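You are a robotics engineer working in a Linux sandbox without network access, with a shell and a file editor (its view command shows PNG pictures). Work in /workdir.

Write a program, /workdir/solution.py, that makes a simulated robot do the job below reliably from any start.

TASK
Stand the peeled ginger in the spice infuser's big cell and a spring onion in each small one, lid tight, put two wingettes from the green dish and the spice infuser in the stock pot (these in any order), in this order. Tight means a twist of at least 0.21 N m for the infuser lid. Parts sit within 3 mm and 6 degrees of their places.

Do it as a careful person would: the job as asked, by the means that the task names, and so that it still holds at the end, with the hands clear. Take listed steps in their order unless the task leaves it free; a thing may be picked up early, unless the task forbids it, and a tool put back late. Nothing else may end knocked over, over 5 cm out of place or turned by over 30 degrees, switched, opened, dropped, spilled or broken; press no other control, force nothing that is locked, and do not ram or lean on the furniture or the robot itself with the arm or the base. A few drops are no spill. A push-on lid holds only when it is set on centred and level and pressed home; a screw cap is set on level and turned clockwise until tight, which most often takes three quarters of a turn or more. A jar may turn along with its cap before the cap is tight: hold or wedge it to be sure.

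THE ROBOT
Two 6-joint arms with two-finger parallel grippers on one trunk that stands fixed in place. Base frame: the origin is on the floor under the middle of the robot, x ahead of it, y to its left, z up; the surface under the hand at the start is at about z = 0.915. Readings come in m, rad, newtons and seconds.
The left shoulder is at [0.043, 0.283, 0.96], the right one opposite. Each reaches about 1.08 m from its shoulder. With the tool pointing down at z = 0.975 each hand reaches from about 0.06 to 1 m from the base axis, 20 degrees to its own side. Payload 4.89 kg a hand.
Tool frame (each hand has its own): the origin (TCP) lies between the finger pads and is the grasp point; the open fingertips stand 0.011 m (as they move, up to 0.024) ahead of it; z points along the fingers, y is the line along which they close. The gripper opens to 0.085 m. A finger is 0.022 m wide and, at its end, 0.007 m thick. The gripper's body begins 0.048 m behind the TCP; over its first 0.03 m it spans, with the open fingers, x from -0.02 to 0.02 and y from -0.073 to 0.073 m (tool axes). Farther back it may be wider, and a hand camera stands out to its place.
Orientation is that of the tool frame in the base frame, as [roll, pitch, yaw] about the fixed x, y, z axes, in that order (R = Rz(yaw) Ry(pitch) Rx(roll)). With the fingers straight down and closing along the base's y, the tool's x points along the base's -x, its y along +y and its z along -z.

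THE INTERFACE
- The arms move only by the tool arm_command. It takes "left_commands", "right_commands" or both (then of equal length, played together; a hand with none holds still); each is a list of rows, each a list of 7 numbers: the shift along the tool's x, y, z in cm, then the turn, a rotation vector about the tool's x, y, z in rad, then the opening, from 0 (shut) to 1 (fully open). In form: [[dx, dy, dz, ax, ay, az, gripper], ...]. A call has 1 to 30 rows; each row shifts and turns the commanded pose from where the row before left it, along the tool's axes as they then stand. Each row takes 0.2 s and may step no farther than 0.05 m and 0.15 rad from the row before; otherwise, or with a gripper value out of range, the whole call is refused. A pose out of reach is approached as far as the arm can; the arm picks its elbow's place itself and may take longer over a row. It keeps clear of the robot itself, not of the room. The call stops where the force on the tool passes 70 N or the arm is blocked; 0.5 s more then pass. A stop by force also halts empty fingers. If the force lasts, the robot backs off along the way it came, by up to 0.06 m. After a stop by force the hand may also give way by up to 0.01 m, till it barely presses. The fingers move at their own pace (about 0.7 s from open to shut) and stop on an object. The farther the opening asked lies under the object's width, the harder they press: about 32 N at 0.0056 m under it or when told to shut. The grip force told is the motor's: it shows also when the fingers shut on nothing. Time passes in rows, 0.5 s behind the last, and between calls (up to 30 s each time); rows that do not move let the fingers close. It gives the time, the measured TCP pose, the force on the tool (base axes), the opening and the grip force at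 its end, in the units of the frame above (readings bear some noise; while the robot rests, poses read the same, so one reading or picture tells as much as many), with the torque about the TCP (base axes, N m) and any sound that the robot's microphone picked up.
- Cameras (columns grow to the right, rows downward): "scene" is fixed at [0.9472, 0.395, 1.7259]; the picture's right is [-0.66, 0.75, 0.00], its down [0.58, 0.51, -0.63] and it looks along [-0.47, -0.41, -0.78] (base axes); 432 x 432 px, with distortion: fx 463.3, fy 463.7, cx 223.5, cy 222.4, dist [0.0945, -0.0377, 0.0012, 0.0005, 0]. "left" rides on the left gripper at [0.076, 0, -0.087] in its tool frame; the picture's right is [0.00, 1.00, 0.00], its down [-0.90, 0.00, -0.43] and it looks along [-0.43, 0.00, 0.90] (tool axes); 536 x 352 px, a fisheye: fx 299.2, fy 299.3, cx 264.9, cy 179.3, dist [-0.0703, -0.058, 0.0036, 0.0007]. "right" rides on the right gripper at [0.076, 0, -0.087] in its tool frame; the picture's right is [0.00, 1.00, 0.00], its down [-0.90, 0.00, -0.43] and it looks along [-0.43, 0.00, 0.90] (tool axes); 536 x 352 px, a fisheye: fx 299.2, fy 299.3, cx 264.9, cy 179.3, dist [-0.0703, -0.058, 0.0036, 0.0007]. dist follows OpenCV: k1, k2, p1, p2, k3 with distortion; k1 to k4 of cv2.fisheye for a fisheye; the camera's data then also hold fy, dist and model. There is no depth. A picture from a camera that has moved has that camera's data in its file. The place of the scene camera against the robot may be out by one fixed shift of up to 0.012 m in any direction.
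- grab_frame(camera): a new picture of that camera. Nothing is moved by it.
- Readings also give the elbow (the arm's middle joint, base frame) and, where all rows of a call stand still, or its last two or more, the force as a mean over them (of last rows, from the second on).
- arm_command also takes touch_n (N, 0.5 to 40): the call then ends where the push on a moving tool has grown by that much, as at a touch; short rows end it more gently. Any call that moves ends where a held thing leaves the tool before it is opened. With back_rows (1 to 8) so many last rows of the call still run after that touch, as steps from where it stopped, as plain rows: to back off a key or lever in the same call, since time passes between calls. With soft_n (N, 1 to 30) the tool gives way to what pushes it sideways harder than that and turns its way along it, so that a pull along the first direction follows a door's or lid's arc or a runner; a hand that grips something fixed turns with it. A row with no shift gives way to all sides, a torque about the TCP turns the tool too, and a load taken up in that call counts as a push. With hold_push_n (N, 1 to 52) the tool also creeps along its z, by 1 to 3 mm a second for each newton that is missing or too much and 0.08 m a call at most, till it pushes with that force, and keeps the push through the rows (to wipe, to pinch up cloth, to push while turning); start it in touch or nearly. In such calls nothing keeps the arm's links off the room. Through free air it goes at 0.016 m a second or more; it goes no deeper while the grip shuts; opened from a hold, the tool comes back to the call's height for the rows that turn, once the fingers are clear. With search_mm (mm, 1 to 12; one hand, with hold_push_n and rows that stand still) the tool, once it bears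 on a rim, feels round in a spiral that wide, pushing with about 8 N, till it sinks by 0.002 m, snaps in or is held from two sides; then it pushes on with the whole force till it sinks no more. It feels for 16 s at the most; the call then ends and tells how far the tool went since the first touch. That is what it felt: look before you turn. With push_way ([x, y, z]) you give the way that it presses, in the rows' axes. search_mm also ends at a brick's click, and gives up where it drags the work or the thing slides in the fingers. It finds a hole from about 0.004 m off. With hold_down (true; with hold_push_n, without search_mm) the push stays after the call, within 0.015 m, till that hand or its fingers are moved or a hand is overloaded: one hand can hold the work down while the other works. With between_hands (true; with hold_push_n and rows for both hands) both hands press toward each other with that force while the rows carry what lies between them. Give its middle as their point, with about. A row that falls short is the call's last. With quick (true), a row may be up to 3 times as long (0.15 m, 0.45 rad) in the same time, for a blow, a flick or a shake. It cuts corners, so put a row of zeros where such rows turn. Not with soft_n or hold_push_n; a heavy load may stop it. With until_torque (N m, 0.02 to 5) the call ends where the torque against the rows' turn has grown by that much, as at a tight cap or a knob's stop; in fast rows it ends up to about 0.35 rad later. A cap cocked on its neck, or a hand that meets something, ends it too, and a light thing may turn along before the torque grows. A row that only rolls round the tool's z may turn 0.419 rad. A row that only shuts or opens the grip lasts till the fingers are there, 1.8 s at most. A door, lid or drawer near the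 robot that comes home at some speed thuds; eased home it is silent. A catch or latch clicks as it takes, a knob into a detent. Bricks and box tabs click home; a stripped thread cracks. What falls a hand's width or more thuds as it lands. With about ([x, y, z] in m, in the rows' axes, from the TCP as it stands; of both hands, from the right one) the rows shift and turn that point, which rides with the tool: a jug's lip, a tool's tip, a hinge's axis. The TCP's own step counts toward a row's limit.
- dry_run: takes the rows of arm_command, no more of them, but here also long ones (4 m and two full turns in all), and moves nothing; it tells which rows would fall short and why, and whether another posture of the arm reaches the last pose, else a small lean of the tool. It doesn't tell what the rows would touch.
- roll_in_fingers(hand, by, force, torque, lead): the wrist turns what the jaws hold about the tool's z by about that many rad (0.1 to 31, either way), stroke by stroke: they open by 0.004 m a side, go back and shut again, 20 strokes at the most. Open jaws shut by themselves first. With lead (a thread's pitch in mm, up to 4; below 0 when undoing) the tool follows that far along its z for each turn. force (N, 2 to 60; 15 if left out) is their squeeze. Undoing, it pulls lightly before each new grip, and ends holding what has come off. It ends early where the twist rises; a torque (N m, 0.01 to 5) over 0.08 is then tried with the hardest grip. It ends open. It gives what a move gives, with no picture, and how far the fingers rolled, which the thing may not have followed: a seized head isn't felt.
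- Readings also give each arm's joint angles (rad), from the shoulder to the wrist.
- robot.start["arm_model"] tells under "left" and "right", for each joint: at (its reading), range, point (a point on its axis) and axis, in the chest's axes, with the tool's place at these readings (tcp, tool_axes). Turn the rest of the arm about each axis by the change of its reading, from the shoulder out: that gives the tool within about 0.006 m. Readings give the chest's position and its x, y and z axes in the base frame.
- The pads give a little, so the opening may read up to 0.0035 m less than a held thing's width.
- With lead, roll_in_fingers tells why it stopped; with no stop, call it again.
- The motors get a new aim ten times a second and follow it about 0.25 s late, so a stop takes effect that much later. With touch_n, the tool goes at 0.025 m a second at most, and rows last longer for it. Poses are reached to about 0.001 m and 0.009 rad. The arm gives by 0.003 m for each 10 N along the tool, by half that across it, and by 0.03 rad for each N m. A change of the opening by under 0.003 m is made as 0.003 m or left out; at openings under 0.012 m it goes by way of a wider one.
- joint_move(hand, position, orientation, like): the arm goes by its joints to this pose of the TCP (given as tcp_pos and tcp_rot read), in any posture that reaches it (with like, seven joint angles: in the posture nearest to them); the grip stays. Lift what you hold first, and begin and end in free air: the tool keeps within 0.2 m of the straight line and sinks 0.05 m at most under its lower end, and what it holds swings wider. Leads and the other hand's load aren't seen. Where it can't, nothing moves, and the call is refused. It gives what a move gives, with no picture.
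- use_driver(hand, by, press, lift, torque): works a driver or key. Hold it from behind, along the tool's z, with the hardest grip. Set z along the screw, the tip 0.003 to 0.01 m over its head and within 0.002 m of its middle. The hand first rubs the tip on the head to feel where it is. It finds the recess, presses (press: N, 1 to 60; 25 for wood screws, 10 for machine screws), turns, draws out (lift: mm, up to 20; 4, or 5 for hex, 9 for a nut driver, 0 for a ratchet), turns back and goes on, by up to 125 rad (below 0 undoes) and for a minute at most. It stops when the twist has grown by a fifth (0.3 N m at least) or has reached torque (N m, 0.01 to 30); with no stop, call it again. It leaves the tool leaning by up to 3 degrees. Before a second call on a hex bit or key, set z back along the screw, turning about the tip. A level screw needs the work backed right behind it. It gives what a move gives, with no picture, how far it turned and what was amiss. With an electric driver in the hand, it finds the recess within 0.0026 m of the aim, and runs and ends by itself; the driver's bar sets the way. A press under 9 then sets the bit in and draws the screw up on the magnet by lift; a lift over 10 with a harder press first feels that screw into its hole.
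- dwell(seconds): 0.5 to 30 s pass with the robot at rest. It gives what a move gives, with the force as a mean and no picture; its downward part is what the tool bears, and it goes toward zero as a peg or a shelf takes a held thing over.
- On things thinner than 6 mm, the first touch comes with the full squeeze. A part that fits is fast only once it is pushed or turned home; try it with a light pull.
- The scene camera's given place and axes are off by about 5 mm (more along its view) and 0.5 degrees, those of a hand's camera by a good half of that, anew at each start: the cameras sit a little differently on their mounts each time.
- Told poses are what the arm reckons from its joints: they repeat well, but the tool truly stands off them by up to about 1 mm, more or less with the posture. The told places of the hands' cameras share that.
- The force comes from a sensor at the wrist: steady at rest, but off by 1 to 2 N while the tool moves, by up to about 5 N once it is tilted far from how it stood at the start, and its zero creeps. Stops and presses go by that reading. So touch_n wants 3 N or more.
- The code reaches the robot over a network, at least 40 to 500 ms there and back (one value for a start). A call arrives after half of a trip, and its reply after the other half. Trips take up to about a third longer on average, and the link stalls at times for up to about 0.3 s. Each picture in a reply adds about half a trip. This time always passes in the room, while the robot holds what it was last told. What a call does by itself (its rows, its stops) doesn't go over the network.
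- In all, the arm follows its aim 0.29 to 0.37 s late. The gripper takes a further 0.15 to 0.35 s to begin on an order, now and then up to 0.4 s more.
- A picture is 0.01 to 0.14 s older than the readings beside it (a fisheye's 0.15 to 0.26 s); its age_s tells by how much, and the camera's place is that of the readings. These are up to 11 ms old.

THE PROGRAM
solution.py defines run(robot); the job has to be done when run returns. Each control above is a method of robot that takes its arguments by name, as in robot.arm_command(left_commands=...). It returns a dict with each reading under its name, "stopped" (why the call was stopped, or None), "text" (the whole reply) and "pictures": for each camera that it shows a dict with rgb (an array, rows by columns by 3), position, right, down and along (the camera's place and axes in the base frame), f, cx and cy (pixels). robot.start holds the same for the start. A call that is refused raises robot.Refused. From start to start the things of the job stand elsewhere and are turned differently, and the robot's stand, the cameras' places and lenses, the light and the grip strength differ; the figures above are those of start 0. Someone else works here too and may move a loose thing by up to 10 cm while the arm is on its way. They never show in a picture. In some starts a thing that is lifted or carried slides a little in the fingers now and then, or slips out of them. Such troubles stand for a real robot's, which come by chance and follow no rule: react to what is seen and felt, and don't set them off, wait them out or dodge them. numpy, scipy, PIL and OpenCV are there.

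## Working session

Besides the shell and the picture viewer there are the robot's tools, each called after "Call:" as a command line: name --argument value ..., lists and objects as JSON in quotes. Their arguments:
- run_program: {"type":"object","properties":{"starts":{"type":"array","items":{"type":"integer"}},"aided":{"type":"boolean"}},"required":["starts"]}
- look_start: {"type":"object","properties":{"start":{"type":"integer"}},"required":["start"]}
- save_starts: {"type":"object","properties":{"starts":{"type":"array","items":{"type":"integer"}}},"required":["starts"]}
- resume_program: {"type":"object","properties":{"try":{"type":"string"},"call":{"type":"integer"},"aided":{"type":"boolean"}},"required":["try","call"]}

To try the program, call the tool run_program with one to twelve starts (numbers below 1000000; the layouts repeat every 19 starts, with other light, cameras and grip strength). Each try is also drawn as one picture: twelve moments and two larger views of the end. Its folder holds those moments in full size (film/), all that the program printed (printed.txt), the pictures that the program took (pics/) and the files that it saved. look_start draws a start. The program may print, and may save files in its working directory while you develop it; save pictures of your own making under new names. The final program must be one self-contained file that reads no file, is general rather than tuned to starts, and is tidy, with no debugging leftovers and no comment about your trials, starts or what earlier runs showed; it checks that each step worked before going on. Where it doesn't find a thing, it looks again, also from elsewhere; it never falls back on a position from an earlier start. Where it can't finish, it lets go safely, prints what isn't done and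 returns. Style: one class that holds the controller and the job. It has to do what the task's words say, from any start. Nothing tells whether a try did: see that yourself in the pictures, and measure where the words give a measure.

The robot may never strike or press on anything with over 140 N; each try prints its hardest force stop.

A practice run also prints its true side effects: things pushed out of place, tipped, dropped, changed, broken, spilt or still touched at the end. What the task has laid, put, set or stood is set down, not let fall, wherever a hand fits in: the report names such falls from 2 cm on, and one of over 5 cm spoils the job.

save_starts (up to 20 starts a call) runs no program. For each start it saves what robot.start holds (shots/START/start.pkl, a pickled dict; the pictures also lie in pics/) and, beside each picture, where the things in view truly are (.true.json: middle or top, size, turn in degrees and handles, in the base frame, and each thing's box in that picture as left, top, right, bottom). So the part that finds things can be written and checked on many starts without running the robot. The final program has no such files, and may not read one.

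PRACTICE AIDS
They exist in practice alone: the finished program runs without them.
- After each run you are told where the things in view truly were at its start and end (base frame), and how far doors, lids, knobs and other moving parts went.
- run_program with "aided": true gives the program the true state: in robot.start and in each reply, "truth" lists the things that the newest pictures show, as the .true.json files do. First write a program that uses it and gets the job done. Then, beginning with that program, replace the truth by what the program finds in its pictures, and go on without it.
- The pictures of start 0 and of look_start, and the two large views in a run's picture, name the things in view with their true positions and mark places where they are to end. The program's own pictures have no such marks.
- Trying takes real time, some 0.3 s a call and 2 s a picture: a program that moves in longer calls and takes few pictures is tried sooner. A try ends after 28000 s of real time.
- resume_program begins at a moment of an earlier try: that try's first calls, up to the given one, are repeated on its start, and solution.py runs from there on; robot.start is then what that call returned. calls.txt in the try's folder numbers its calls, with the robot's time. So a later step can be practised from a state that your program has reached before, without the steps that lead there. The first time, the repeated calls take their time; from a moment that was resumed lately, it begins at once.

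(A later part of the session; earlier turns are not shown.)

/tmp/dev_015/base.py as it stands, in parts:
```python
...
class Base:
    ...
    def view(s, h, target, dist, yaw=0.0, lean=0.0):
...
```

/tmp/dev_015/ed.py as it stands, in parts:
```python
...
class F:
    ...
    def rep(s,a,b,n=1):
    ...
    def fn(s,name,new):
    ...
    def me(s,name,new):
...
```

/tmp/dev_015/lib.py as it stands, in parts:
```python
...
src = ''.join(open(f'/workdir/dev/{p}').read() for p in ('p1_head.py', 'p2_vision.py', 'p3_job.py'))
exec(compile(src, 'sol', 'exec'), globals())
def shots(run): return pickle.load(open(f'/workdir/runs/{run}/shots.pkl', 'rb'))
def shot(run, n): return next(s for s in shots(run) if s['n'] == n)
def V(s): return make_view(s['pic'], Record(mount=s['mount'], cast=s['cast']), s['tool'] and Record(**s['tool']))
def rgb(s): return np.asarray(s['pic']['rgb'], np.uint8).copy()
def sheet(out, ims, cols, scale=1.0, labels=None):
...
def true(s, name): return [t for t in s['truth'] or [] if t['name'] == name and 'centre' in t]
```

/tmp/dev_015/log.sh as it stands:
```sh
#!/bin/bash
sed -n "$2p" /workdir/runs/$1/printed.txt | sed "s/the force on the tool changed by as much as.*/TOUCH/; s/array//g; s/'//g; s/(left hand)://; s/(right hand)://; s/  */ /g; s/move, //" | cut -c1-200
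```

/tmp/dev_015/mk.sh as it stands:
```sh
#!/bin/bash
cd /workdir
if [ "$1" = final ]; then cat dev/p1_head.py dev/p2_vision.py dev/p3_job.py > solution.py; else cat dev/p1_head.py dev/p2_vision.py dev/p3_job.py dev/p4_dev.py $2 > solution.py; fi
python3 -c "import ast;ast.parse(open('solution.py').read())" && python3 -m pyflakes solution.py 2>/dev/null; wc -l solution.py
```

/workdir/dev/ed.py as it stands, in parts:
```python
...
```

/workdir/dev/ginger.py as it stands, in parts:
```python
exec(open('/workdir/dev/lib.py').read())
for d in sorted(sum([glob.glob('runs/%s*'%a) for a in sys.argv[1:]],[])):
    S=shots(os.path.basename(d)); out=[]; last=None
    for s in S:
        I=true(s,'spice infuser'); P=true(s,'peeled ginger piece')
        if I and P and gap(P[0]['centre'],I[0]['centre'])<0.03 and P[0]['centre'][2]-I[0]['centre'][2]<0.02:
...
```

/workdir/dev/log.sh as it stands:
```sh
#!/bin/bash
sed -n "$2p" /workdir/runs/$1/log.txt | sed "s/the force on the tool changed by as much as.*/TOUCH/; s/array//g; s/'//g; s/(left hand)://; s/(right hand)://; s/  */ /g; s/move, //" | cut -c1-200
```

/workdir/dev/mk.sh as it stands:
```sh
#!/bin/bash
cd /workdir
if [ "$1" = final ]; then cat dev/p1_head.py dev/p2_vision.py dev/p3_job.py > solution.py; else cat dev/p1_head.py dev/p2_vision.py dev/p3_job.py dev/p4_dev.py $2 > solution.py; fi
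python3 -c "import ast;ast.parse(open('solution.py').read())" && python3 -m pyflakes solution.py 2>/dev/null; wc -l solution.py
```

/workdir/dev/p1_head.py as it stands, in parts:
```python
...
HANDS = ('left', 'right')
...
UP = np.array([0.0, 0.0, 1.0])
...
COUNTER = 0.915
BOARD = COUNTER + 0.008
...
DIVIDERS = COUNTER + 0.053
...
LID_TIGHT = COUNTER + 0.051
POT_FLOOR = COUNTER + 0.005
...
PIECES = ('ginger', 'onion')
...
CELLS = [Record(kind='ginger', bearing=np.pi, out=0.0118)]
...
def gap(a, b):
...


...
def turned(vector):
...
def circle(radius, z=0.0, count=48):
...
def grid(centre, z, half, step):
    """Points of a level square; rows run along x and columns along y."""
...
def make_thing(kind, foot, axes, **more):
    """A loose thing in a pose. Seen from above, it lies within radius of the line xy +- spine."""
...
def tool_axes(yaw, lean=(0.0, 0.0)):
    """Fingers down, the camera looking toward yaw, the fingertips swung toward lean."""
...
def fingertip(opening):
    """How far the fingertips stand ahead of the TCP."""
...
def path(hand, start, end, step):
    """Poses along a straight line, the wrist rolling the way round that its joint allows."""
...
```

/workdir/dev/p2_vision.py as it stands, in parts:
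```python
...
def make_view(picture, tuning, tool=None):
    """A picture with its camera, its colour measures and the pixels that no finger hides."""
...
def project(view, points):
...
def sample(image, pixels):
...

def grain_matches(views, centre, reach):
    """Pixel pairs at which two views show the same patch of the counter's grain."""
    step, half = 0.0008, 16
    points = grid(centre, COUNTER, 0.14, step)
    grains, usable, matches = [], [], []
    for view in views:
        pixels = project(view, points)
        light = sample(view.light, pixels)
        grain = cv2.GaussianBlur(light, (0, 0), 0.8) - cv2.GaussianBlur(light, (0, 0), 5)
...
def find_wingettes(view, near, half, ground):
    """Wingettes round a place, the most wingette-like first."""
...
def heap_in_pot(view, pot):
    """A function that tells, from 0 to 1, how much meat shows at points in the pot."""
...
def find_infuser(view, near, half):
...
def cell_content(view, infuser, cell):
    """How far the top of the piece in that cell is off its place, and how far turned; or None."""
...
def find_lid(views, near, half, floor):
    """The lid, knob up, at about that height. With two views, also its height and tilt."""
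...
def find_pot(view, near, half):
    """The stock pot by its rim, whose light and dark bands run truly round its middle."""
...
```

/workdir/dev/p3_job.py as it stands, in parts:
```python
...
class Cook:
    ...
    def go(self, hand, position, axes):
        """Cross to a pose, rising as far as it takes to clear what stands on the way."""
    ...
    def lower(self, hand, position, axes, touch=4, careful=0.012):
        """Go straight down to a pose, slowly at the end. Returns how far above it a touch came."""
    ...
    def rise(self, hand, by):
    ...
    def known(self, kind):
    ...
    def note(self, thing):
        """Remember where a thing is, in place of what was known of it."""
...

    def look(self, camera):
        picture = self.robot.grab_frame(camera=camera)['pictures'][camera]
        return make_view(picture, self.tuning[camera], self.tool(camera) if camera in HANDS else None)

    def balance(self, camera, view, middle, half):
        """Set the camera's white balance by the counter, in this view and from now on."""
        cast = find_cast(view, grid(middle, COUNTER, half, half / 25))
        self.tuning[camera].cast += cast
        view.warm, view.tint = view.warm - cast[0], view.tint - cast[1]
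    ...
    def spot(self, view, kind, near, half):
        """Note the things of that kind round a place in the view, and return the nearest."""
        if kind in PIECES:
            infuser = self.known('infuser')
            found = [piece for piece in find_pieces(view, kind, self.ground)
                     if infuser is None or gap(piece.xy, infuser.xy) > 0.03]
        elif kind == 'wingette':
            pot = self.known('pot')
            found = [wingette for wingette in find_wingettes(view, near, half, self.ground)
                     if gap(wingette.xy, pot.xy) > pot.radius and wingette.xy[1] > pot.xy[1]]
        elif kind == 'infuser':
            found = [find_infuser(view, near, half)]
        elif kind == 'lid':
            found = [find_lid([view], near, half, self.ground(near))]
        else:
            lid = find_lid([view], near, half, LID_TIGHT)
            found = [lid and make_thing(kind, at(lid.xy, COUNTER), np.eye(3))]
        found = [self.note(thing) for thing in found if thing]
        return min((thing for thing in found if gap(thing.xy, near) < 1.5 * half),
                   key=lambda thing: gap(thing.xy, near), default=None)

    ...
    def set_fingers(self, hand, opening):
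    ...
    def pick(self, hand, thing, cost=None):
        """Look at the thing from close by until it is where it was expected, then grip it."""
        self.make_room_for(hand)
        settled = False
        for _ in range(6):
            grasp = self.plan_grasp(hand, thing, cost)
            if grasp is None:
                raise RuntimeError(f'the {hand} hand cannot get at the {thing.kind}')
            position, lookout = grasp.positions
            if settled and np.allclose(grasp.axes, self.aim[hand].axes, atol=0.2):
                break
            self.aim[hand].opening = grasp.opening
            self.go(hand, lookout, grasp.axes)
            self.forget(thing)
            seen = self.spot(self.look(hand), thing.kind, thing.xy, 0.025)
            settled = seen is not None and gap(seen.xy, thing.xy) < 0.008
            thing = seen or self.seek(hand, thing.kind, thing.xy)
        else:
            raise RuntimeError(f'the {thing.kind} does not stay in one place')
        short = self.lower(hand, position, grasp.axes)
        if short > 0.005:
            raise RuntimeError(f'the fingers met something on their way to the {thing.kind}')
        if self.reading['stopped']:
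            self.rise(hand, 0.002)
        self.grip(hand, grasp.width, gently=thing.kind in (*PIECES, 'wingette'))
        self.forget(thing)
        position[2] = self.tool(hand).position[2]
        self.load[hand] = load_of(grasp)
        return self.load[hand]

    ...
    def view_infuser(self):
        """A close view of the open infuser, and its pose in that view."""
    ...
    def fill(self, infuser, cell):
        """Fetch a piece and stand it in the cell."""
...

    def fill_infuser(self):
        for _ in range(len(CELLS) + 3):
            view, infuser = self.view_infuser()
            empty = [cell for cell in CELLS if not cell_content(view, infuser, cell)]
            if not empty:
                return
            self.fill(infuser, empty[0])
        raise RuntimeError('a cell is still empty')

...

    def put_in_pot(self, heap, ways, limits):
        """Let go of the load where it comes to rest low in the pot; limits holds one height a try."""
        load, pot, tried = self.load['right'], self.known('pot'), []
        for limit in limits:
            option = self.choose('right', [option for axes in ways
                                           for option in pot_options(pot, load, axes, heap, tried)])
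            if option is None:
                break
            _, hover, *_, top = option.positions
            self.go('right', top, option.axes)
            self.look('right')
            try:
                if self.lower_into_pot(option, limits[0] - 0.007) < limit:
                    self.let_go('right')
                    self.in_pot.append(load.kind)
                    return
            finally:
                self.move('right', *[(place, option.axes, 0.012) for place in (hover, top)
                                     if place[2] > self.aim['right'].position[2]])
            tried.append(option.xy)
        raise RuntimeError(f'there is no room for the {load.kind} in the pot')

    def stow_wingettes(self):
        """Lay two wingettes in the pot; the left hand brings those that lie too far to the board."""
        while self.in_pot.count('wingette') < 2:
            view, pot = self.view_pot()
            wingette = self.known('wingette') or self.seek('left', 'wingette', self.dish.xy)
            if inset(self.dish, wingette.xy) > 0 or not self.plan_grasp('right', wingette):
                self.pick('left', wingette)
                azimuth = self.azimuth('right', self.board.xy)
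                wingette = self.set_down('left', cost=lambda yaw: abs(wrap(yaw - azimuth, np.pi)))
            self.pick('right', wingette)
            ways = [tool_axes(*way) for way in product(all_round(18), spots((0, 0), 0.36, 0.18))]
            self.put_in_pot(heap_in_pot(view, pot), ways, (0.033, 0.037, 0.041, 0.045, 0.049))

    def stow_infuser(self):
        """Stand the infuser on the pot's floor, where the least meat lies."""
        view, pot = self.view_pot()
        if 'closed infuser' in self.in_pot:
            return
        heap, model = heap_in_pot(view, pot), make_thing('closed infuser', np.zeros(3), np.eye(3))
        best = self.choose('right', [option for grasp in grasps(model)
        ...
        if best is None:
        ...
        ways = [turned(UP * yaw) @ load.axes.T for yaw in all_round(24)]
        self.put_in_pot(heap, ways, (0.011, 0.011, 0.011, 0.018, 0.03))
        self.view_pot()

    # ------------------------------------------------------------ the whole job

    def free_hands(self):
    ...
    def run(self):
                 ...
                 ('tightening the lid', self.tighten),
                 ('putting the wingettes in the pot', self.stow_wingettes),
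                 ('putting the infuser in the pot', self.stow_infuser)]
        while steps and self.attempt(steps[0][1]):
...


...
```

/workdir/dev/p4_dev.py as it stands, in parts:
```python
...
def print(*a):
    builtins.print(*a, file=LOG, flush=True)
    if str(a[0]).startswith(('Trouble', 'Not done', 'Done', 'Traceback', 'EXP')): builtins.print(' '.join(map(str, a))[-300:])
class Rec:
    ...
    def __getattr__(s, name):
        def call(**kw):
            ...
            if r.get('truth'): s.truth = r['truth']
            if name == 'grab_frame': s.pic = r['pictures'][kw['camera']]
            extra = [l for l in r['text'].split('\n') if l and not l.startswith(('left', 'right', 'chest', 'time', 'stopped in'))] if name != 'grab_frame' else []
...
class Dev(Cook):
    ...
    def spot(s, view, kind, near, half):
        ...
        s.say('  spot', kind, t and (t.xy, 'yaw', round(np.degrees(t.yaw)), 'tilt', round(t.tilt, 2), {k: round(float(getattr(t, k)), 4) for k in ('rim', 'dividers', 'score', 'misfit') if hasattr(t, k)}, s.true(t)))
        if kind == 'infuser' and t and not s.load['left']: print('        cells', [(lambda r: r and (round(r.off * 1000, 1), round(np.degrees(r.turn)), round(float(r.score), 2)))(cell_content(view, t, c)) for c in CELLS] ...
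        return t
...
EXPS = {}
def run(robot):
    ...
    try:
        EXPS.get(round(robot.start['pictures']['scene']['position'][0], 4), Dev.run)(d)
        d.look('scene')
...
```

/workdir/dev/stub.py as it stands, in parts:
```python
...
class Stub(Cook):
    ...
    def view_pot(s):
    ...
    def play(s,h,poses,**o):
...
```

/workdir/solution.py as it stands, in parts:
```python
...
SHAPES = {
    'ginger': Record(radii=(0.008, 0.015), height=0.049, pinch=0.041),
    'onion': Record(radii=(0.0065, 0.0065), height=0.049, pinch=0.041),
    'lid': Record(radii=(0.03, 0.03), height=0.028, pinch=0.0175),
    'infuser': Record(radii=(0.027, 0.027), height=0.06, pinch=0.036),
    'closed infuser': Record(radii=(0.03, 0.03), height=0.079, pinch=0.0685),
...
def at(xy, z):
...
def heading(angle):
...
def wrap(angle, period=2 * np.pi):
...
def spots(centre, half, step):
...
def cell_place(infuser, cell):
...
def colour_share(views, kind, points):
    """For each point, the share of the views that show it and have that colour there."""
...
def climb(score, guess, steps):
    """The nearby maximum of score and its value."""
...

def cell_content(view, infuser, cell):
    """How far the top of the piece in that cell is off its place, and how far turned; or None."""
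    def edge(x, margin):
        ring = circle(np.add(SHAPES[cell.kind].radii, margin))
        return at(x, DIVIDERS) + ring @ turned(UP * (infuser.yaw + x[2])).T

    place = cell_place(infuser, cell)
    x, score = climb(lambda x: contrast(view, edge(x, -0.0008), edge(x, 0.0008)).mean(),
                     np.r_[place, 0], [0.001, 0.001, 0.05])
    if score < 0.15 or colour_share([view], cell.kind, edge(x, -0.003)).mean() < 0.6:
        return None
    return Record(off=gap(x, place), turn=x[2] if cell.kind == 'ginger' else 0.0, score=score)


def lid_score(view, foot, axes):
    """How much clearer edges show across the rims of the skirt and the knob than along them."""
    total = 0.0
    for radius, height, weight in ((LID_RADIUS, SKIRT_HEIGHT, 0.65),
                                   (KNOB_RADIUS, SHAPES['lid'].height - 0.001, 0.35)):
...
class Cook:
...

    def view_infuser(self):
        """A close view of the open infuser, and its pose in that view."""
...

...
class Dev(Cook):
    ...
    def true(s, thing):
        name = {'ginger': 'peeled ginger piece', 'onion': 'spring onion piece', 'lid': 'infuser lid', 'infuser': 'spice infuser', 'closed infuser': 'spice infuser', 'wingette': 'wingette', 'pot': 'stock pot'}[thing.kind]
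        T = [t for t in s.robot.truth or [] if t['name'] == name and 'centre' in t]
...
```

```bash
cd /workdir && cat dev/rect_pot.py; cat > /tmp/h.py <<'EOF'
exec(open('dev/lib.py').read())
def heap2(view, pot):
    step, half = 0.002, 0.13
    points = grid(pot.xy, POT_FLOOR + 0.025, half, step)
    meat = ndimage.gaussian_filter(sample(view.light + 2 * view.warm - view.tint / 2, project(view, points)), 1)
    inside = np.linalg.norm(points[..., :2] - pot.xy, axis=-1) < 0.105
    terms = np.dstack([points[..., :2] - pot.xy, np.ones_like(meat)])
    broth = inside
    for _ in range(4):
        over = meat - terms @ np.linalg.lstsq(terms[broth], meat[broth], rcond=None)[0]
        broth = inside & (over < np.median(over[inside]))
    heap = np.interp(over, np.percentile(over[inside], [45, 90]), [0, 1]) * inside
    return lambda places: sample(heap, (places[..., 1::-1] - pot.xy[::-1] + half) / step)
rows=[[],[],[]]
for run in ('016_start22','016_start25','016_start26','016_start28','016_start31','016_start33','015_start24','015_start30'):
    S=shots(run); m=([0]+[s['mount'] for s in S if s['cam']=='right'])[-1]
    s=[s for s in S if s['tag'].startswith('view_pot')][0]; s['mount']=m; v=V(s); c=np.array(true(s,'stock pot')[0]['centre'][:2]); pot=find_pot(v,c,0.1)
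    P=grid(pot.xy,POT_FLOOR+0.025,0.12,0.0014); px=project(v,P)
    rows[0].append(np.uint8(np.clip(1.5*np.dstack([sample(rgb(s)[...,k],px) for k in range(3)]),0,255))[::-1,::-1])
    rows[1].append(np.uint8(255*np.sqrt(heap_in_pot(v,pot)(P)))[::-1,::-1]); rows[2].append(np.uint8(255*np.sqrt(heap2(v,pot)(P)))[::-1,::-1])
sheet('/tmp/s.png',sum(rows,[]),8,1.0)
EOF
python3 /tmp/h.py
```

```text
exec(open('/workdir/dev/lib.py').read())
ims=[];L=[]
for a in sys.argv[3:]:
    run,ks=a.split(':'); S=[s for s in shots(run) if s['tag'].startswith('view_pot')]
    for k in ks.split(','):
        s=S[int(k.rstrip('h'))]; v=V(s); p=np.array(true(s,'stock pot')[0]['centre'])
        g=grid(p,0.945,0.125,0.0006); px=project(v,g).astype(np.float32)
        im=cv2.remap(rgb(s),px[...,0],px[...,1],cv2.INTER_CUBIC)
        if 'h' in k: im=np.uint8(255*heap_in_pot(v,Record(xy=p[:2]))(g[...,:2]))
        ims.append(im[::-1,::-1].copy()); L.append(run[-7:]+' '+k)
sheet('/tmp/s.png',ims,int(sys.argv[1]),float(sys.argv[2]),L)
```

View /tmp/s.png

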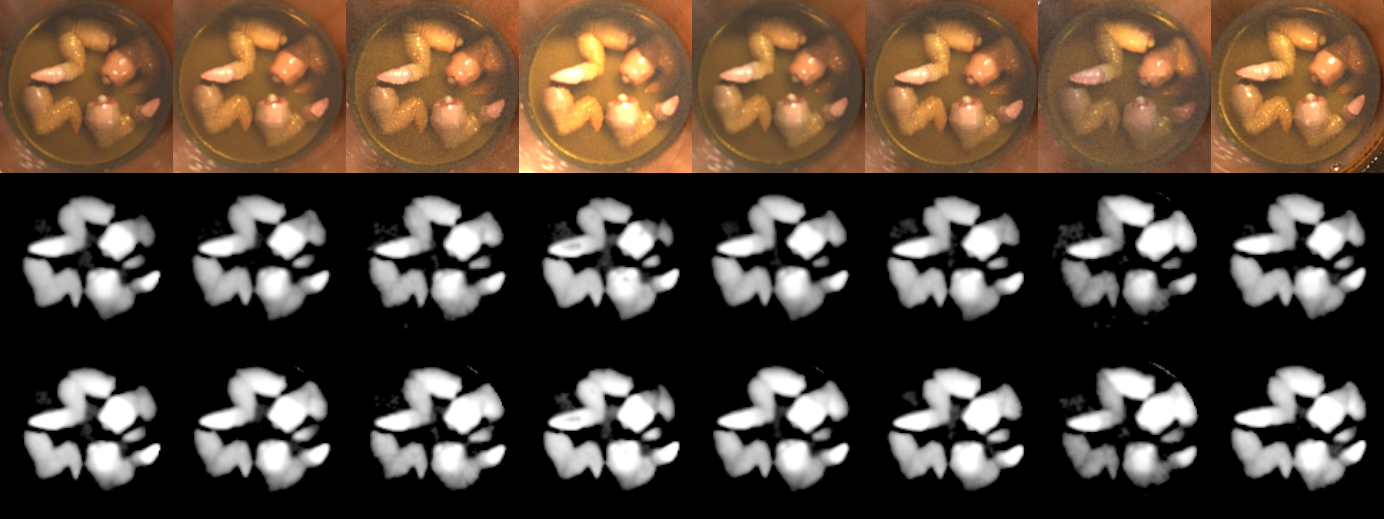

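```bash
cd /workdir && cat > /tmp/a.py <<'EOF'
exec(open('dev/lib.py').read().replace("exec(compile(src,", "exec(compile(src.replace('score < 0.24','score < 0.0'),"))
ims=[]
for d in sorted(glob.glob('runs/016*')):
    out=[]
    for s in shots(os.path.basename(d)):
        if s['tag'].startswith('put_in_pot') and true(s,'stock pot'):
            c=np.array(true(s,'stock pot')[0]['centre'][:2]); v=V(s)
            p=find_pot(v,c+0.002,0.1)
            out.append(f"{s['load']['kind'][0]} {p and round(gap(p.xy,c)*1000)} {p and round(p.score,2)}")
            if d[-2:] in('28','25') and len(ims)<6: ims.append(np.uint8(rgb(s)*(0.5+0.5*v.clear[...,None])))
    print(d,' | '.join(out))
sheet('/tmp/s.png',ims,3,0.7)
EOF
python3 /tmp/a.py | head -40
```

```text
runs/016_start22 w 2 0.27 | w 2 0.24 | c 2 0.26 | c 2 0.31 | c 3 0.24 | c 1 0.28 | c 2 0.25 | c 2 0.33
runs/016_start25 w 3 0.24 | w 5 0.24 | c 1 0.29
runs/016_start26 w 1 0.25 | w 2 0.23 | c 2 0.37
runs/016_start27 w 2 0.25
runs/016_start28 w 7 0.28 | w 8 0.21 | c 8 0.24
runs/016_start3 
runs/016_start31 w 6 0.26 | w 7 0.19 | c 0 0.27
runs/016_start33 w 4 0.29 | w 1 0.23 | c 4 0.36
runs/016_start36 w 1 0.24 | w 6 0.22 | c 2 0.31
runs/016_start37 w 2 0.25
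```

View /tmp/s.png

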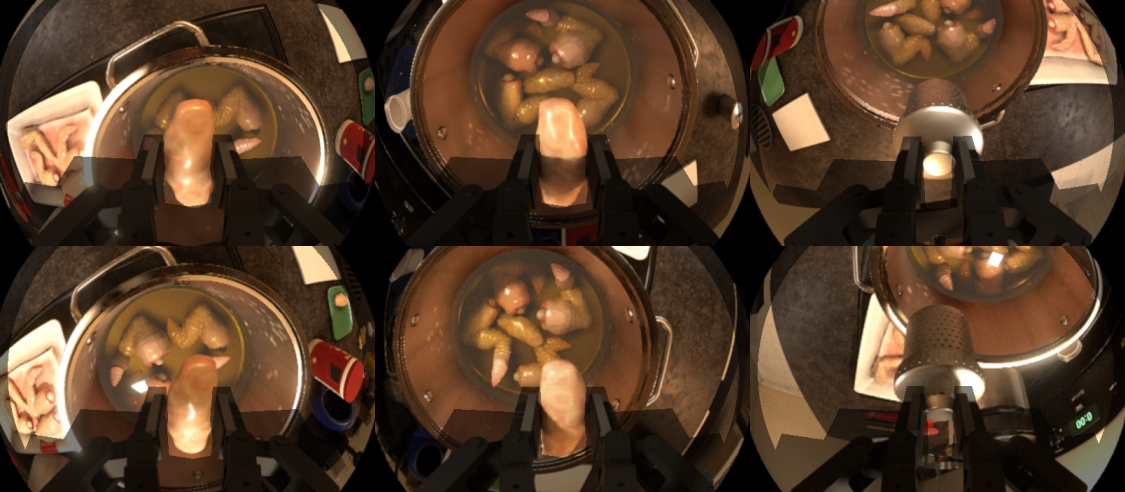

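```bash
cd /workdir && cat > /tmp/g.py <<'EOF'
exec(open('dev/lib.py').read())
ims=[];L=[]
for run,n in (('016_start27',56),('016_start27',61),('016_start27',94),('014_start7',37),('016_start22',49),('016_start25',50)):
    s=shot(run,n); v=V(s); I=true(s,'spice infuser')[0]; G=true(s,'peeled ginger piece')[0]; print(G,I['centre'],I['yaw'])
    if n==56: ims.append(rgb(s)[:,92:444]); L.append(n); continue
    inf=find_infuser(v,np.array(I['centre'][:2]),0.02)
    g=grid(inf.xy,DIVIDERS,0.035,0.0002); px=project(v,g).astype(np.float32)
    im=cv2.remap(rgb(s),px[...,0],px[...,1],cv2.INTER_CUBIC)
    ring=np.subtract(G['centre'],I['centre'])+circle(np.array([0.008,0.015]))@turned(UP*np.radians(G['yaw'])).T
    for p in ring: cv2.circle(im,(int(175+p[1]/0.0002),int(175+p[0]/0.0002)),1,(255,0,0),-1)
    ims.append(im[::-1,::-1].copy()); L.append(run+' %d'%n); print(cell_content(v,inf,CELLS[0]))
sheet('/tmp/s.png',ims,3,1.0,L)
EOF
python3 /tmp/g.py
```

```text
{'name': 'peeled ginger piece', 'centre': [0.47, 0.025, 1.008], 'size': [0.016, 0.03, 0.049], 'yaw': -1.0, 'tilt': 1, 'foot_top_z': [0.984, 1.033]} [0.481, 0.0, 0.945] 0.0
{'name': 'peeled ginger piece', 'centre': [0.468, 0.003, 0.943], 'size': [0.016, 0.03, 0.049], 'yaw': -9.0, 'tilt': 0, 'foot_top_z': [0.919, 0.968]} [0.481, 0.0, 0.945] 0.0
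namespace(off=0.001508000410791144, turn=0.031826510940828, score=0.6667997241020203)
{'name': 'peeled ginger piece', 'centre': [0.468, 0.003, 0.943], 'size': [0.016, 0.03, 0.049], 'yaw': -8.0, 'tilt': 0, 'foot_top_z': [0.919, 0.968]} [0.481, 0.0, 0.945] 0.0
namespace(off=0.0007252104511686809, turn=0.031161998129179073, score=0.6258979439735413)
{'name': 'peeled ginger piece', 'centre': [0.455, -0.001, 0.943], 'size': [0.016, 0.03, 0.049], 'yaw': -4.0, 'tilt': 0, 'foot_top_z': [0.919, 0.968]} [0.469, 0.0, 0.945] 1.0
namespace(off=0.0024350677621045344, turn=0.06920700778407805, score=0.5707228779792786)
{'name': 'peeled ginger piece', 'centre': [0.338, 0.0, 0.943], 'size': [0.016, 0.03, 0.049], 'yaw': -1.0, 'tilt': 0, 'foot_top_z': [0.919, 0.968]} [0.349, -0.001, 0.945] 0.0
namespace(off=0.00043572852213916185, turn=-0.006663588880758577, score=0.7669890522956848)
{'name': 'peeled ginger piece', 'centre': [0.511, -0.001, 0.943], 'size': [0.016, 0.03, 0.049], 'yaw': -4.0, 'tilt': 0, 'foot_top_z': [0.919, 0.968]} [0.523, 0.0, 0.945] -3.0
namespace(off=0.0018746418344513323, turn=-0.0031595163606888263, score=0.9595770835876465)
```

View /tmp/s.png

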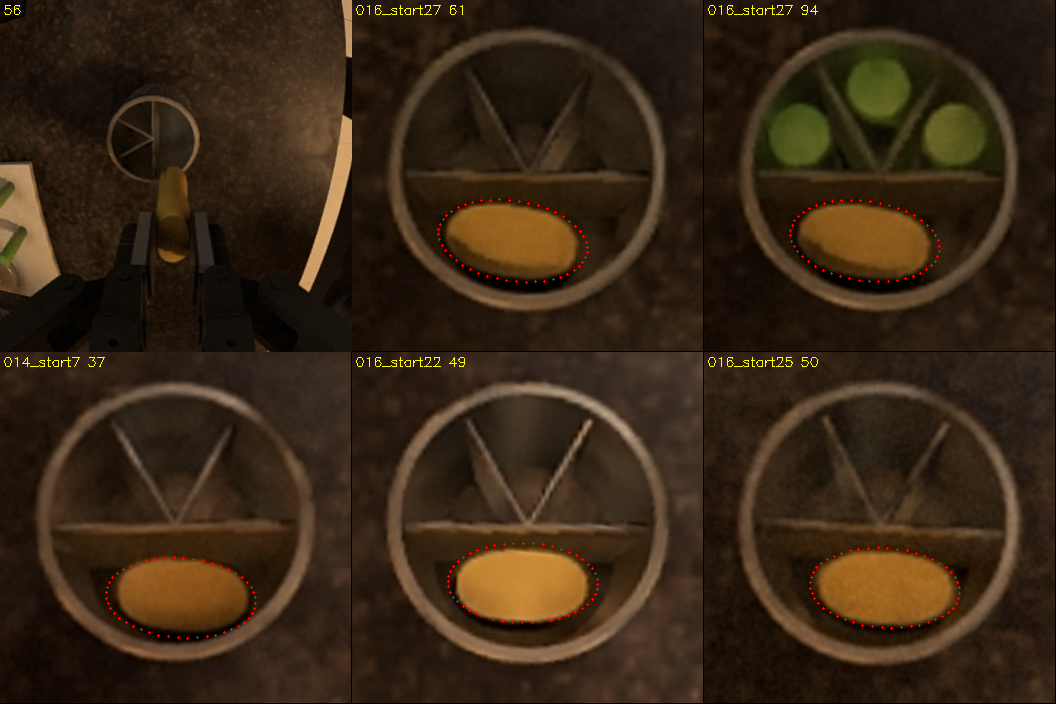

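```bash
cd /workdir && ls dev; grep -l "states.pkl" dev/*.py runs/*/solution.py | head -5; grep -n "states" runs/01[2-4]*/solution.py | grep -v "pickle.dump\|shots = " | head; cat > dev/t_cell.py <<'EOF'
exec(open('/workdir/dev/lib.py').read())
E=[];O=[];wrong=0
for d in sorted(sum([glob.glob('runs/%s*'%a) for a in sys.argv[1:]],[])):
    for s in shots(os.path.basename(d)):
        if not s['tag'].startswith('view_infuser') or not true(s,'spice infuser'): continue
        I=true(s,'spice infuser')[0]; v=V(s); inf=find_infuser(v,np.array(I['centre'][:2]),0.02)
        if inf is None: continue
        for c in CELLS:
            r=cell_content(v,inf,c); place=np.array(I['centre'][:2])+heading(np.radians(I['yaw'])+c.bearing)*c.out
            T=[t for t in true(s,'peeled ginger piece' if c.kind=='ginger' else 'spring onion piece') if gap(t['centre'],place)<0.008]
            if bool(T)!=bool(r): print('WRONG',d,s['n'],c,r)
            elif r and c.kind=='ginger':
                e=np.r_[(r.xy-inf.xy-np.subtract(T[0]['centre'],I['centre'])[:2])*1000,wrap(np.degrees(r.turn)-T[0]['yaw']+I['yaw'],180),r.score]; E.append(e)
                if np.abs(e[:2]).max()>1.6 or abs(e[2])>2.5: print(d,s['n'],e)
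            elif r: O.append([gap(r.xy,cell_place(inf,c))*1000,r.score])
print(len(E),np.percentile(E,[0,10,50,90,100],axis=0).T,np.percentile(O,[0,10,50,90,100],axis=0).T)
EOF
cat > /tmp/e.py <<'EOF'
exec(open('dev/ed.py').read())
with F(2) as f:
    f.rep("score < 0.24","score < 0.19")
    f.fn('cell_content','''
def cell_content(view, infuser, cell):
    """Where the top of the piece in that cell is, and how far it is turned; or None."""
    def edge(x, margin):
        ring = circle(0.93 * np.array(SHAPES[cell.kind].radii) + margin)
        return at(x, DIVIDERS) + ring @ turned(UP * (infuser.yaw + x[2])).T

    def score(x):
        inner, outer = (sample(shade, project(view, edge(x, margin))) for margin in (-0.001, 0.001))
        return np.tanh((inner - outer) / 0.3).mean()

    shade = view.light + view.tint
    starts = product(spots(cell_place(infuser, cell), 0.003, 0.0015), (0.0, -0.15, 0.15))
    x, value = climb(score, max((at(*start) for start in starts), key=score), [0.001, 0.001, 0.05])
    if value < 0.4 or colour_share([view], cell.kind, edge(x, -0.003)).mean() < 0.6:
        return None
    return Record(xy=x[:2], turn=x[2], score=value)
''')
EOF
python3 /tmp/e.py; python3 dev/t_cell.py 014 015 016 | tail -40
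```

```text
a.py
allstub.sh
base.py
cal.py
cam.py
e1.py
e2.py
e3.py
e4.py
e5.py
e6.py
ed.py
ginger.py
lib.py
log.sh
mk.sh
mont.py
p1_head.py
p2_vision.py
p3_job.py
p4_dev.py
potpos.py
rect_inf.py
rect_pot.py
show.py
step.sh
stub.py
t_foot.py
t_inf.py
t_lid.py
t_pot.py
t_slab.py
t_wing.py
vt.py
x1.py
dev/p4_dev.py
runs/013_start2/solution.py
runs/014_start0/solution.py
runs/014_start11/solution.py
runs/014_start13/solution.py
runs/014_start0 98 [ 0.5236  0.0285 -2.8689  0.9914]
runs/015_start19 60 [ 0.8969  0.1104 -2.8929  0.9965]
runs/015_start20 49 [ 0.7057 -0.2899 -3.7225  0.9959]
runs/015_start20 60 [ 0.6307 -0.1259 -3.3219  0.9964]
runs/015_start20 71 [ 0.5998  0.0045 -3.0362  0.9955]
runs/015_start20 82 [ 0.5169 -0.3618 -3.8139  0.9962]
runs/015_start22 97 [-0.7537  0.2479 -2.9723  0.996 ]
runs/015_start22 173 [-0.7604  0.2103 -2.8997  0.9952]
runs/015_start23 49 [-0.0663 -0.3403 -3.8665  0.998 ]
runs/015_start24 109 [ 0.2491 -0.3424 -2.7007  0.9982]
runs/015_start30 49 [-0.6162  0.1554 -3.0105  0.9978]
runs/015_start30 71 [-0.5503  0.1143 -4.5332  0.9973]
runs/015_start30 82 [-0.5816  0.0948 -4.4188  0.9976]
runs/016_start22 71 [-0.5519 -0.8787 -2.8208  0.9971]
runs/016_start22 84 [-0.4998 -1.173  -2.7663  0.9978]
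runs/016_start28 72 [ 0.7442 -0.6194 -2.6068  0.9891]
runs/016_start28 83 [ 0.8427 -0.4664 -2.5522  0.992 ]
runs/016_start28 96 [ 0.8538 -0.0983 -2.5654  0.988 ]
runs/016_start28 108 [ 0.6636 -0.3763 -3.052   0.9899]
runs/016_start33 94 [ 0.5257  0.3132 -3.4555  0.9939]
runs/016_start33 105 [ 0.4891  0.2147 -4.173   0.9954]
runs/016_start36 49 [ 0.4947 -0.0817 -3.809   0.9931]
runs/016_start36 61 [-0.4312 -0.0587 -3.6631  0.9894]
runs/016_start36 74 [-0.4349 -0.3634 -2.8802  0.9913]
runs/016_start36 88 [-0.5187 -0.0464 -3.3527  0.9914]
runs/016_start37 50 [-0.2593 -0.5494 -2.5735  0.9931]
runs/016_start37 85 [-0.3596  0.3171 -3.5372  0.9922]
runs/016_start37 87 [-0.264   0.5535 -3.6685  0.9922]
125 [[-0.7604 -0.5233  0.2429  0.9024  1.2163]
 [-1.173  -0.6345 -0.1893  0.2876  0.9679]
 [-4.5332 -3.214  -1.7638 -0.2806  1.3649]
 [ 0.9859  0.9888  0.9942  0.9978  0.9986]] [[0.0228 0.2416 0.5944 1.2045 2.5079]
 [0.8923 0.9141 0.9451 0.9688 0.9827]]
```

```bash
cd /workdir && cat > /tmp/e.py <<'EOF'
exec(open('dev/ed.py').read())
with F(2) as f:
    f.rep("np.tanh((inner - outer) / 0.3).mean()","np.tanh(inner - outer).mean()")
    f.rep("if value < 0.4 or colour_share","if value < 0.2 or colour_share")
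EOF
python3 /tmp/e.py; python3 dev/t_cell.py 014 015 016 | tail -16; grep -n "resume\|STATE\|loads" dev/*.py runs/01[2-4]*/solution.py | head -5 | cut -c1-200
```

```text
runs/015_start30 71 [-0.5713  0.3421 -2.7619  0.8352]
runs/015_start30 82 [-0.6749  0.2463 -3.2521  0.8433]
runs/016_start28 72 [ 0.3726 -0.1477 -3.1945  0.7391]
runs/016_start37 87 [-0.3957  0.6672 -2.8599  0.7336]
125 [[-0.8615 -0.5706  0.1172  0.8043  1.1577]
 [-1.0286 -0.4749 -0.013   0.4233  0.9277]
 [-3.2521 -1.9447 -0.4463  0.8292  2.3572]
 [ 0.6721  0.7212  0.7598  0.8278  0.8632]] [[0.0476 0.2538 0.5962 1.2116 1.5881]
 [0.4487 0.4673 0.5152 0.5792 0.6279]]
```

```bash
cd /workdir && cat > /tmp/e.py <<'EOF'
exec(open('dev/ed.py').read())
with F(2) as f:
    f.rep('''def grain_matches(''','''def hides(thing, view, xy):
    """Whether that tall thing stands on the place, or between it and the camera."""
    sight = np.linspace(at(xy, BOARD), view.origin, 40)
    return any(gap(point, thing.xy) < thing.radius for point in sight if point[2] < thing.top)


def grain_matches(''')
with F(3) as f:
    f.me('look','''
    def look(self, camera):
        """Take a picture once the arms have come to rest."""
        self.reading = self.robot.dwell(seconds=0.5)
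        picture = self.robot.grab_frame(camera=camera)['pictures'][camera]
        tool = self.tool(camera) if camera in HANDS else None
        return make_view(picture, self.tuning[camera], tool)
''')
    f.rep('''            pot = self.known('pot')
            found = [wingette for wingette in find_wingettes(view, near, half, self.ground)
                     if gap(wingette.xy, pot.xy) > pot.radius and wingette.xy[1] > pot.xy[1]]
''','''            tall = [thing for thing in self.things if thing.kind in ('pot', 'canister')]
            found = [wingette for wingette in find_wingettes(view, near, half, self.ground)
                     if gap(wingette.xy, self.dish.xy) < gap(self.known('pot').xy, self.dish.xy)
                     and not any(hides(thing, view, wingette.xy) for thing in tall)]
''')
    f.rep("found = [self.note(thing) for thing in found if thing]","found = [self.note(thing) for thing in reversed(found) if thing]")
    f.rep('''            if grasp is None:
                raise RuntimeError(f'the {hand} hand cannot''','''            if grasp is None:
                self.things.sort(key=lambda other: other is thing)
                raise RuntimeError(f'the {hand} hand cannot''')
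    f.me('fill_infuser','''
    def straighten(self, infuser, shift, turn):
        """Press the shut fingertips lightly on the ginger, and wriggle it along and round."""
        start = at(infuser.xy - 0.01 * heading(infuser.yaw) - shift / 2, DIVIDERS + fingertip(0))
        azimuth = self.azimuth('left', infuser.xy)
        yaw = azimuth + wrap(infuser.yaw + np.pi / 2 - turn / 2 - azimuth, np.pi)
        self.set_fingers('left', 0.0)
        self.go('left', start + UP * 0.015, tool_axes(yaw))
        self.lower('left', start - UP * 0.004, tool_axes(yaw), touch=3)
        start[2] = self.aim['left'].position[2]
        self.play('left', [(start + at(shift, 0) * done,
                            tool_axes(yaw + turn * done + 0.1 * np.sin(6 * np.pi * done)))
                           for done in np.linspace(0, 1, 25)], hold_push_n=3)
        self.rise('left', 0.02)

    def fill_infuser(self):
        """Fill the cells, and see that the ginger, which has the most play, stands true."""
        for tries in range(len(CELLS) + 6):
            view, infuser = self.view_infuser()
            pieces = [cell_content(view, infuser, cell) for cell in CELLS]
            if None in pieces:
                self.fill(infuser, CELLS[pieces.index(None)])
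                continue
            shift, turn = cell_place(infuser, CELLS[0]) - pieces[0].xy, -pieces[0].turn
            if np.hypot(*shift) < 0.0016 and abs(turn) < 0.06 or tries > len(CELLS) + 3:
                return
            self.straighten(infuser, shift, turn)
        raise RuntimeError('a cell is still empty')
''')
    f.rep('''            self.look('right')
''','''            seen = find_pot(self.look('right'), pot.xy, 0.12)
            if seen and gap(seen.xy, pot.xy) > 0.015:
                raise RuntimeError('the pot has been moved')
''')
    f.rep('''                    self.in_pot.append(load.kind)
                    return
''','''                    self.in_pot.append(load.kind)
                    return option.xy
''')
    f.rep('''        self.put_in_pot(heap, ways, (0.011, 0.011, 0.011, 0.018, 0.03))
        self.view_pot()
''','''        xy = self.put_in_pot(heap, ways, (0.011, 0.011, 0.011, 0.018, 0.03))
        view, _ = self.view_pot()
        lid = find_lid([view], xy, 0.03, LID_TIGHT + POT_FLOOR - COUNTER)
        if lid is None:
            print('The infuser is in the pot, but is not seen to stand upright.')
        self.note(make_thing(model.kind, at(lid.xy if lid else xy, POT_FLOOR), np.eye(3)))
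''')
    f.rep('''                 ('putting the wingettes in the pot', self.stow_wingettes),
                 ('putting the infuser in the pot', self.stow_infuser)]''','''                 ('putting the infuser in the pot', self.stow_infuser),
                 ('putting the wingettes in the pot', self.stow_wingettes)]''')
    a=f.s.index('    def stow_wingettes'); b=f.s.index('    def stow_infuser'); c=f.s.index('    # ------------------------------------------------------------ the whole job')
    f.s=f.s[:a]+f.s[b:c]+f.s[a:b]+f.s[c:]
with F(4) as f:
    f.rep('''            if name == 'grab_frame': s.pic''','''            T = {t['name']: t for t in r.get('truth') or [] if 'centre' in t}; I, G = T.get('spice infuser'), T.get('peeled ginger piece')
            if I and G and gap(I['centre'], G['centre']) < 0.03 and 'yaw' in I and 'yaw' in G:
                now = np.r_[turned(UP * -np.radians(I['yaw'])) @ np.subtract(G['centre'], I['centre']) * 1000, wrap(G['yaw'] - I['yaw'], 180), G['tilt'], I['tilt']]
                if np.abs(now - s.rel).max() > 1.5: s.rel = now; print('     GINGER', s.n, now.round(0), I['centre'])
            if name == 'grab_frame': s.pic''')
    f.rep("s.n = 0\n","s.n = 0; s.rel = 0\n")
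    f.rep("'Traceback', 'EXP'","'Traceback', 'EXP', 'The inf'")
    f.rep("(round(r.off * 1000, 1),","(round(gap(r.xy, cell_place(t, c)) * 1000, 1),")
    f.rep("EXPS.get(round(robot.start['pictures']['scene']['position'][0], 4), Dev.run)(d)","(EXPS.get('all') or EXPS.get(round(robot.start['pictures']['scene']['position'][0], 4), Dev.run))(d)")
EOF
python3 /tmp/e.py
cat > dev/res.py <<'EOF'
# res.py run call < code   : dev build that restores the last saved state before that call and runs the code
import sys,pickle,os,textwrap
st=pickle.load(open(f'/workdir/runs/{sys.argv[1]}/states.pkl','rb')); n=max(k for k in st if k<=int(sys.argv[2]))
open('/tmp/x_res.py','w').write(f'''

def exp(d):
    vars(d).update(pickle.loads({st[n]!r}))
    if {n!=int(sys.argv[2])}: d.aim = {{hand: d.tool(hand) for hand in HANDS}}
{textwrap.indent(sys.stdin.read(),'    ')}
EXPS['all'] = exp
''')
print('state',n,list(st)); os.system('bash /workdir/dev/mk.sh dev /tmp/x_res.py')
EOF
python3 dev/res.py 016_start27 94 <<'EOF'
d.things=[t for t in d.things if t.kind not in PIECES]
d.fill_infuser()
for shift,turn in (((0.003,0),0),((-0.003,0),0),((0,0.004),0.1)):
    v,inf=d.view_infuser(); print('EXP',shift,turn); d.straighten(inf,np.array(shift),turn); d.fill_infuser()
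EOF
```

```text
1550 solution.py
state 94 [0, 17, 34, 48, 94, 112, 131, 189]
```

Call:
resume_program --try "016_start27" --call 94 --aided true

```text
start 27: the program ran to its end; ended at 390 s after 70 calls; force stops 0; side effects: none; picture: runs/017_start27/film.png
truly, at the start (base frame, m): spice infuser middle [0.493, 0.06, 0.945], turned 152.0 degrees; peeled ginger piece middle [0.7, 0.105, 0.947], turned 0.0 degrees; spring onion piece middle [0.622, 0.107, 0.947], turned -90.0 degrees; spring onion piece middle [0.622, 0.057, 0.947], turned -90.0 degrees; spring onion piece middle [0.686, 0.053, 0.947], turned -90.0 degrees; infuser lid middle [0.682, 0.169, 0.937], turned 10.0 degrees; wingette middle [0.857, 0.162, 0.931], turned -87.0 degrees; wingette middle [0.792, 0.164, 0.931], turned -95.0 degrees; small white board middle [0.66, 0.125, 0.919], turned -90.0 degrees; trivet middle [0.72, 0.34, 0.924], turned -90.0 degrees; green dish middle [0.824, 0.163, 0.921], turned -91.0 degrees
truly, at the end (base frame, m): spice infuser middle [0.481, 0.0, 0.945], turned 1.0 degrees; peeled ginger piece middle [0.469, 0.0, 0.943], turned 1.0 degrees; spring onion piece middle [0.489, 0.017, 0.943], turned -24.0 degrees; spring onion piece middle [0.499, 0.001, 0.943], turned -154.0 degrees; spring onion piece middle [0.489, -0.015, 0.943], turned -150.0 degrees; infuser lid middle [0.682, 0.169, 0.937], turned 10.0 degrees; wingette middle [0.857, 0.162, 0.931], turned -87.0 degrees; wingette middle [0.792, 0.164, 0.931], turned -95.0 degrees; small white board middle [0.66, 0.125, 0.919], turned -90.0 degrees; green dish middle [0.824, 0.163, 0.921], turned -91.0 degrees; salt canister lid middle [0.889, 0.027, 1.06], turned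 -28.0 degrees; red salt canister middle [0.889, 0.027, 0.989], turned -28.0 degrees; stock pot middle [0.78, -0.267, 1.003], turned -90.0 degrees; trivet middle [0.72, 0.34, 0.924], turned -90.0 degrees; chicken wing middle [0.839, -0.261, 0.936]; top pantry drawers pan drawer middle [0.547, -0.48, 0.782], slid to 0.0 (shut 0.0, open 0.475)
truly, parts that move: top pantry drawers pan drawer slides from 0 (shut) to 475 (open) mm: 0 at the start, 0 to 0 on the way, 0 at the end; top left drawers drawer slides from 0 (shut) to 475 (open) mm: 0 at the start, 0 to 0 on the way, 0 at the end; left front knob turns from 180 (shut) to 0 (open) degrees: 180 at the start, 180 to 180 on the way, 180 at the end
EXP (0.003, 0) 0
EXP (-0.003, 0) 0
EXP (0, 0.004) 0.1
```

```bash
cd /workdir && bash dev/log.sh 017_start27 1,90 | grep -v "spot inf\|set_fingers" | cut -c1-150
```

```text
 GINGER 1 [-13. 3. -2. -8. 0. 0.] [0.481, 0.0, 0.945]
[1 220s] left [go] 1 {} off [ 0.5 0.1 -0.2] z 1.0238 F [-1.0, 0.5, -0.4] Mz 0.02 w 0.0853 0.1 
 cells [(3.0, -10, 0.78), (0.7, 11, 0.56), (0.2, -7, 0.47), (1.3, 12, 0.54)]
[6 232s] left [lower] 10 {touch_n: 3} off [ 0.2 -0.1 4.1] z 0.9918 F [-0.5, 0.6, 0.5] Mz 0.03 w 0.0 17.4 row 10 TOUCH
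 GINGER 7 [-12. 1. -2. 1. 0. 0.] [0.481, 0.0, 0.945]
[7 238s] left [straighten, fill_infuser] 25 {hold_push_n: 3} off [-0.2 0.4 0.1] z 0.9919 F [-0.6, 1.1, 2.4] Mz 0.0 w 0.0 16.6 
 cells [(0.4, 0, 0.81), (0.8, -7, 0.55), (0.7, -9, 0.44), (1.3, -5, 0.55)]
[12 246s] left [go] 1 {} off [-0.1 0.1 -0.4] z 1.0235 F [-0.4, 0.1, -1.0] Mz 0.02 w 0.085 0.0 
 cells [(0.4, 0, 0.81), (0.7, 12, 0.56), (0.0, -10, 0.44), (1.2, -4, 0.55)]
EXP (0.003, 0) 0
[17 257s] left [lower] 10 {touch_n: 3} off [ 0.2 -0.1 4. ] z 0.9917 F [-0.4, 0.6, 1.0] Mz 0.02 w 0.0 21.4 row 10 TOUCH
 GINGER 18 [-10. 0. -2. -2. 0. 0.] [0.481, 0.0, 0.945]
[18 263s] left [straighten, exp] 25 {hold_push_n: 3} off [-0.2 -0.6 -0.1] z 0.9916 F [-1.0, 0.7, 2.0] Mz 0.01 w 0.0 22.0 
 cells [(1.6, -3, 0.72), (0.7, 10, 0.55), (0.2, 10, 0.47), (1.5, 10, 0.56)]
[25 280s] left [lower] 10 {touch_n: 3} off [0.1 0.3 4.1] z 0.9918 F [-0.8, 0.6, 0.7] Mz 0.02 w 0.0 16.6 row 10 TOUCH
 GINGER 26 [-12. -1. -2. 0. 0. 0.] [0.481, 0.0, 0.945]
[26 286s] left [straighten, fill_infuser] 25 {hold_push_n: 3} off [-0.7 -0.2 0.1] z 0.9919 F [0.0, 1.3, 4.4] Mz 0.0 w 0.0 16.9 
 cells [(1.0, 0, 0.81), (0.5, -7, 0.53), (0.2, -5, 0.46), (1.4, -7, 0.54)]
[31 294s] left [go] 1 {} off [-0.9 0.1 -0.1] z 1.0239 F [-0.8, 0.2, -0.4] Mz 0.01 w 0.0853 0.1 
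 cells [(1.0, 0, 0.81), (0.6, -7, 0.54), (0.3, -12, 0.47), (1.3, 9, 0.55)]
EXP (-0.003, 0) 0
[36 305s] left [lower] 10 {touch_n: 3} off [-0.2 0. 4. ] z 0.9917 F [-0.4, 0.7, -0.5] Mz 0.02 w 0.0 21.4 row 10 TOUCH
 GINGER 37 [-15. -1. -2. 1. 0. 0.] [0.481, 0.0, 0.945]
[37 311s] left [straighten, exp] 25 {hold_push_n: 3} off [0.2 0. 0. ] z 0.9917 F [-0.4, 0.2, 2.3] Mz 0.01 w 0.0 21.8 
 cells [(2.8, 1, 0.79), (0.6, -11, 0.54), (0.2, -8, 0.46), (1.3, 11, 0.55)]
[44 327s] left [lower] 10 {touch_n: 3} off [ 0.6 -0.5 3.9] z 0.9916 F [-0.1, 0.6, -0.4] Mz 0.02 w 0.0 22.0 row 10 TOUCH
 GINGER 45 [-13. 0. -2. 2. 0. 0.] [0.481, 0.0, 0.945]
[45 333s] left [straighten, fill_infuser] 25 {hold_push_n: 3} off [-0.2 -0.4 0.1] z 0.9917 F [-0.3, 0.3, 3.4] Mz 0.0 w 0.0 22.0 
 cells [(1.1, 1, 0.82), (0.7, -5, 0.53), (1.0, -10, 0.45), (1.2, -10, 0.56)]
[50 342s] left [go] 1 {} off [ 0. 0.4 -0.5] z 1.0235 F [0.0, 0.5, -1.3] Mz 0.01 w 0.0853 0.0 
 cells [(1.1, 1, 0.81), (0.7, -10, 0.54), (1.1, 6, 0.45), (1.3, 13, 0.56)]
EXP (0, 0.004) 0.1
[55 352s] left [lower] 10 {touch_n: 3} off [ 0.1 -0.6 4.1] z 0.9918 F [-0.1, 0.4, -0.3] Mz 0.01 w 0.0 17.5 row 10 TOUCH
 GINGER 56 [-12. 5. -2. 0. 0. 0.] [0.481, 0.0, 0.945]
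[56 358s] left [straighten, exp] 25 {hold_push_n: 3} off [ 0.8 0.8 -0.1] z 0.9917 F [0.6, 0.3, 3.6] Mz 0.01 w 0.0 16.7 
 cells [(3.8, -1, 0.77), (0.5, 8, 0.55), (0.2, -10, 0.48), (1.4, 14, 0.57)]
[63 375s] left [lower] 12 {touch_n: 3} off [-0.3 0.5 4. ] z 0.9917 F [-0.3, 1.0, -0.1] Mz 0.03 w 0.0 21.6 row 12 TOUCH
 GINGER 64 [-12. 0. -2. 0. 0. 0.] [0.481, 0.0, 0.945]
[64 381s] left [straighten, fill_infuser] 25 {hold_push_n: 3} off [ 0.2 -0.8 0.1] z 0.9918 F [0.2, 0.7, 1.3] Mz 0.01 w 0.0 17.1 
 cells [(0.3, -1, 0.79), (0.7, -6, 0.59), (0.2, 9, 0.46), (1.4, -1, 0.54)]
```

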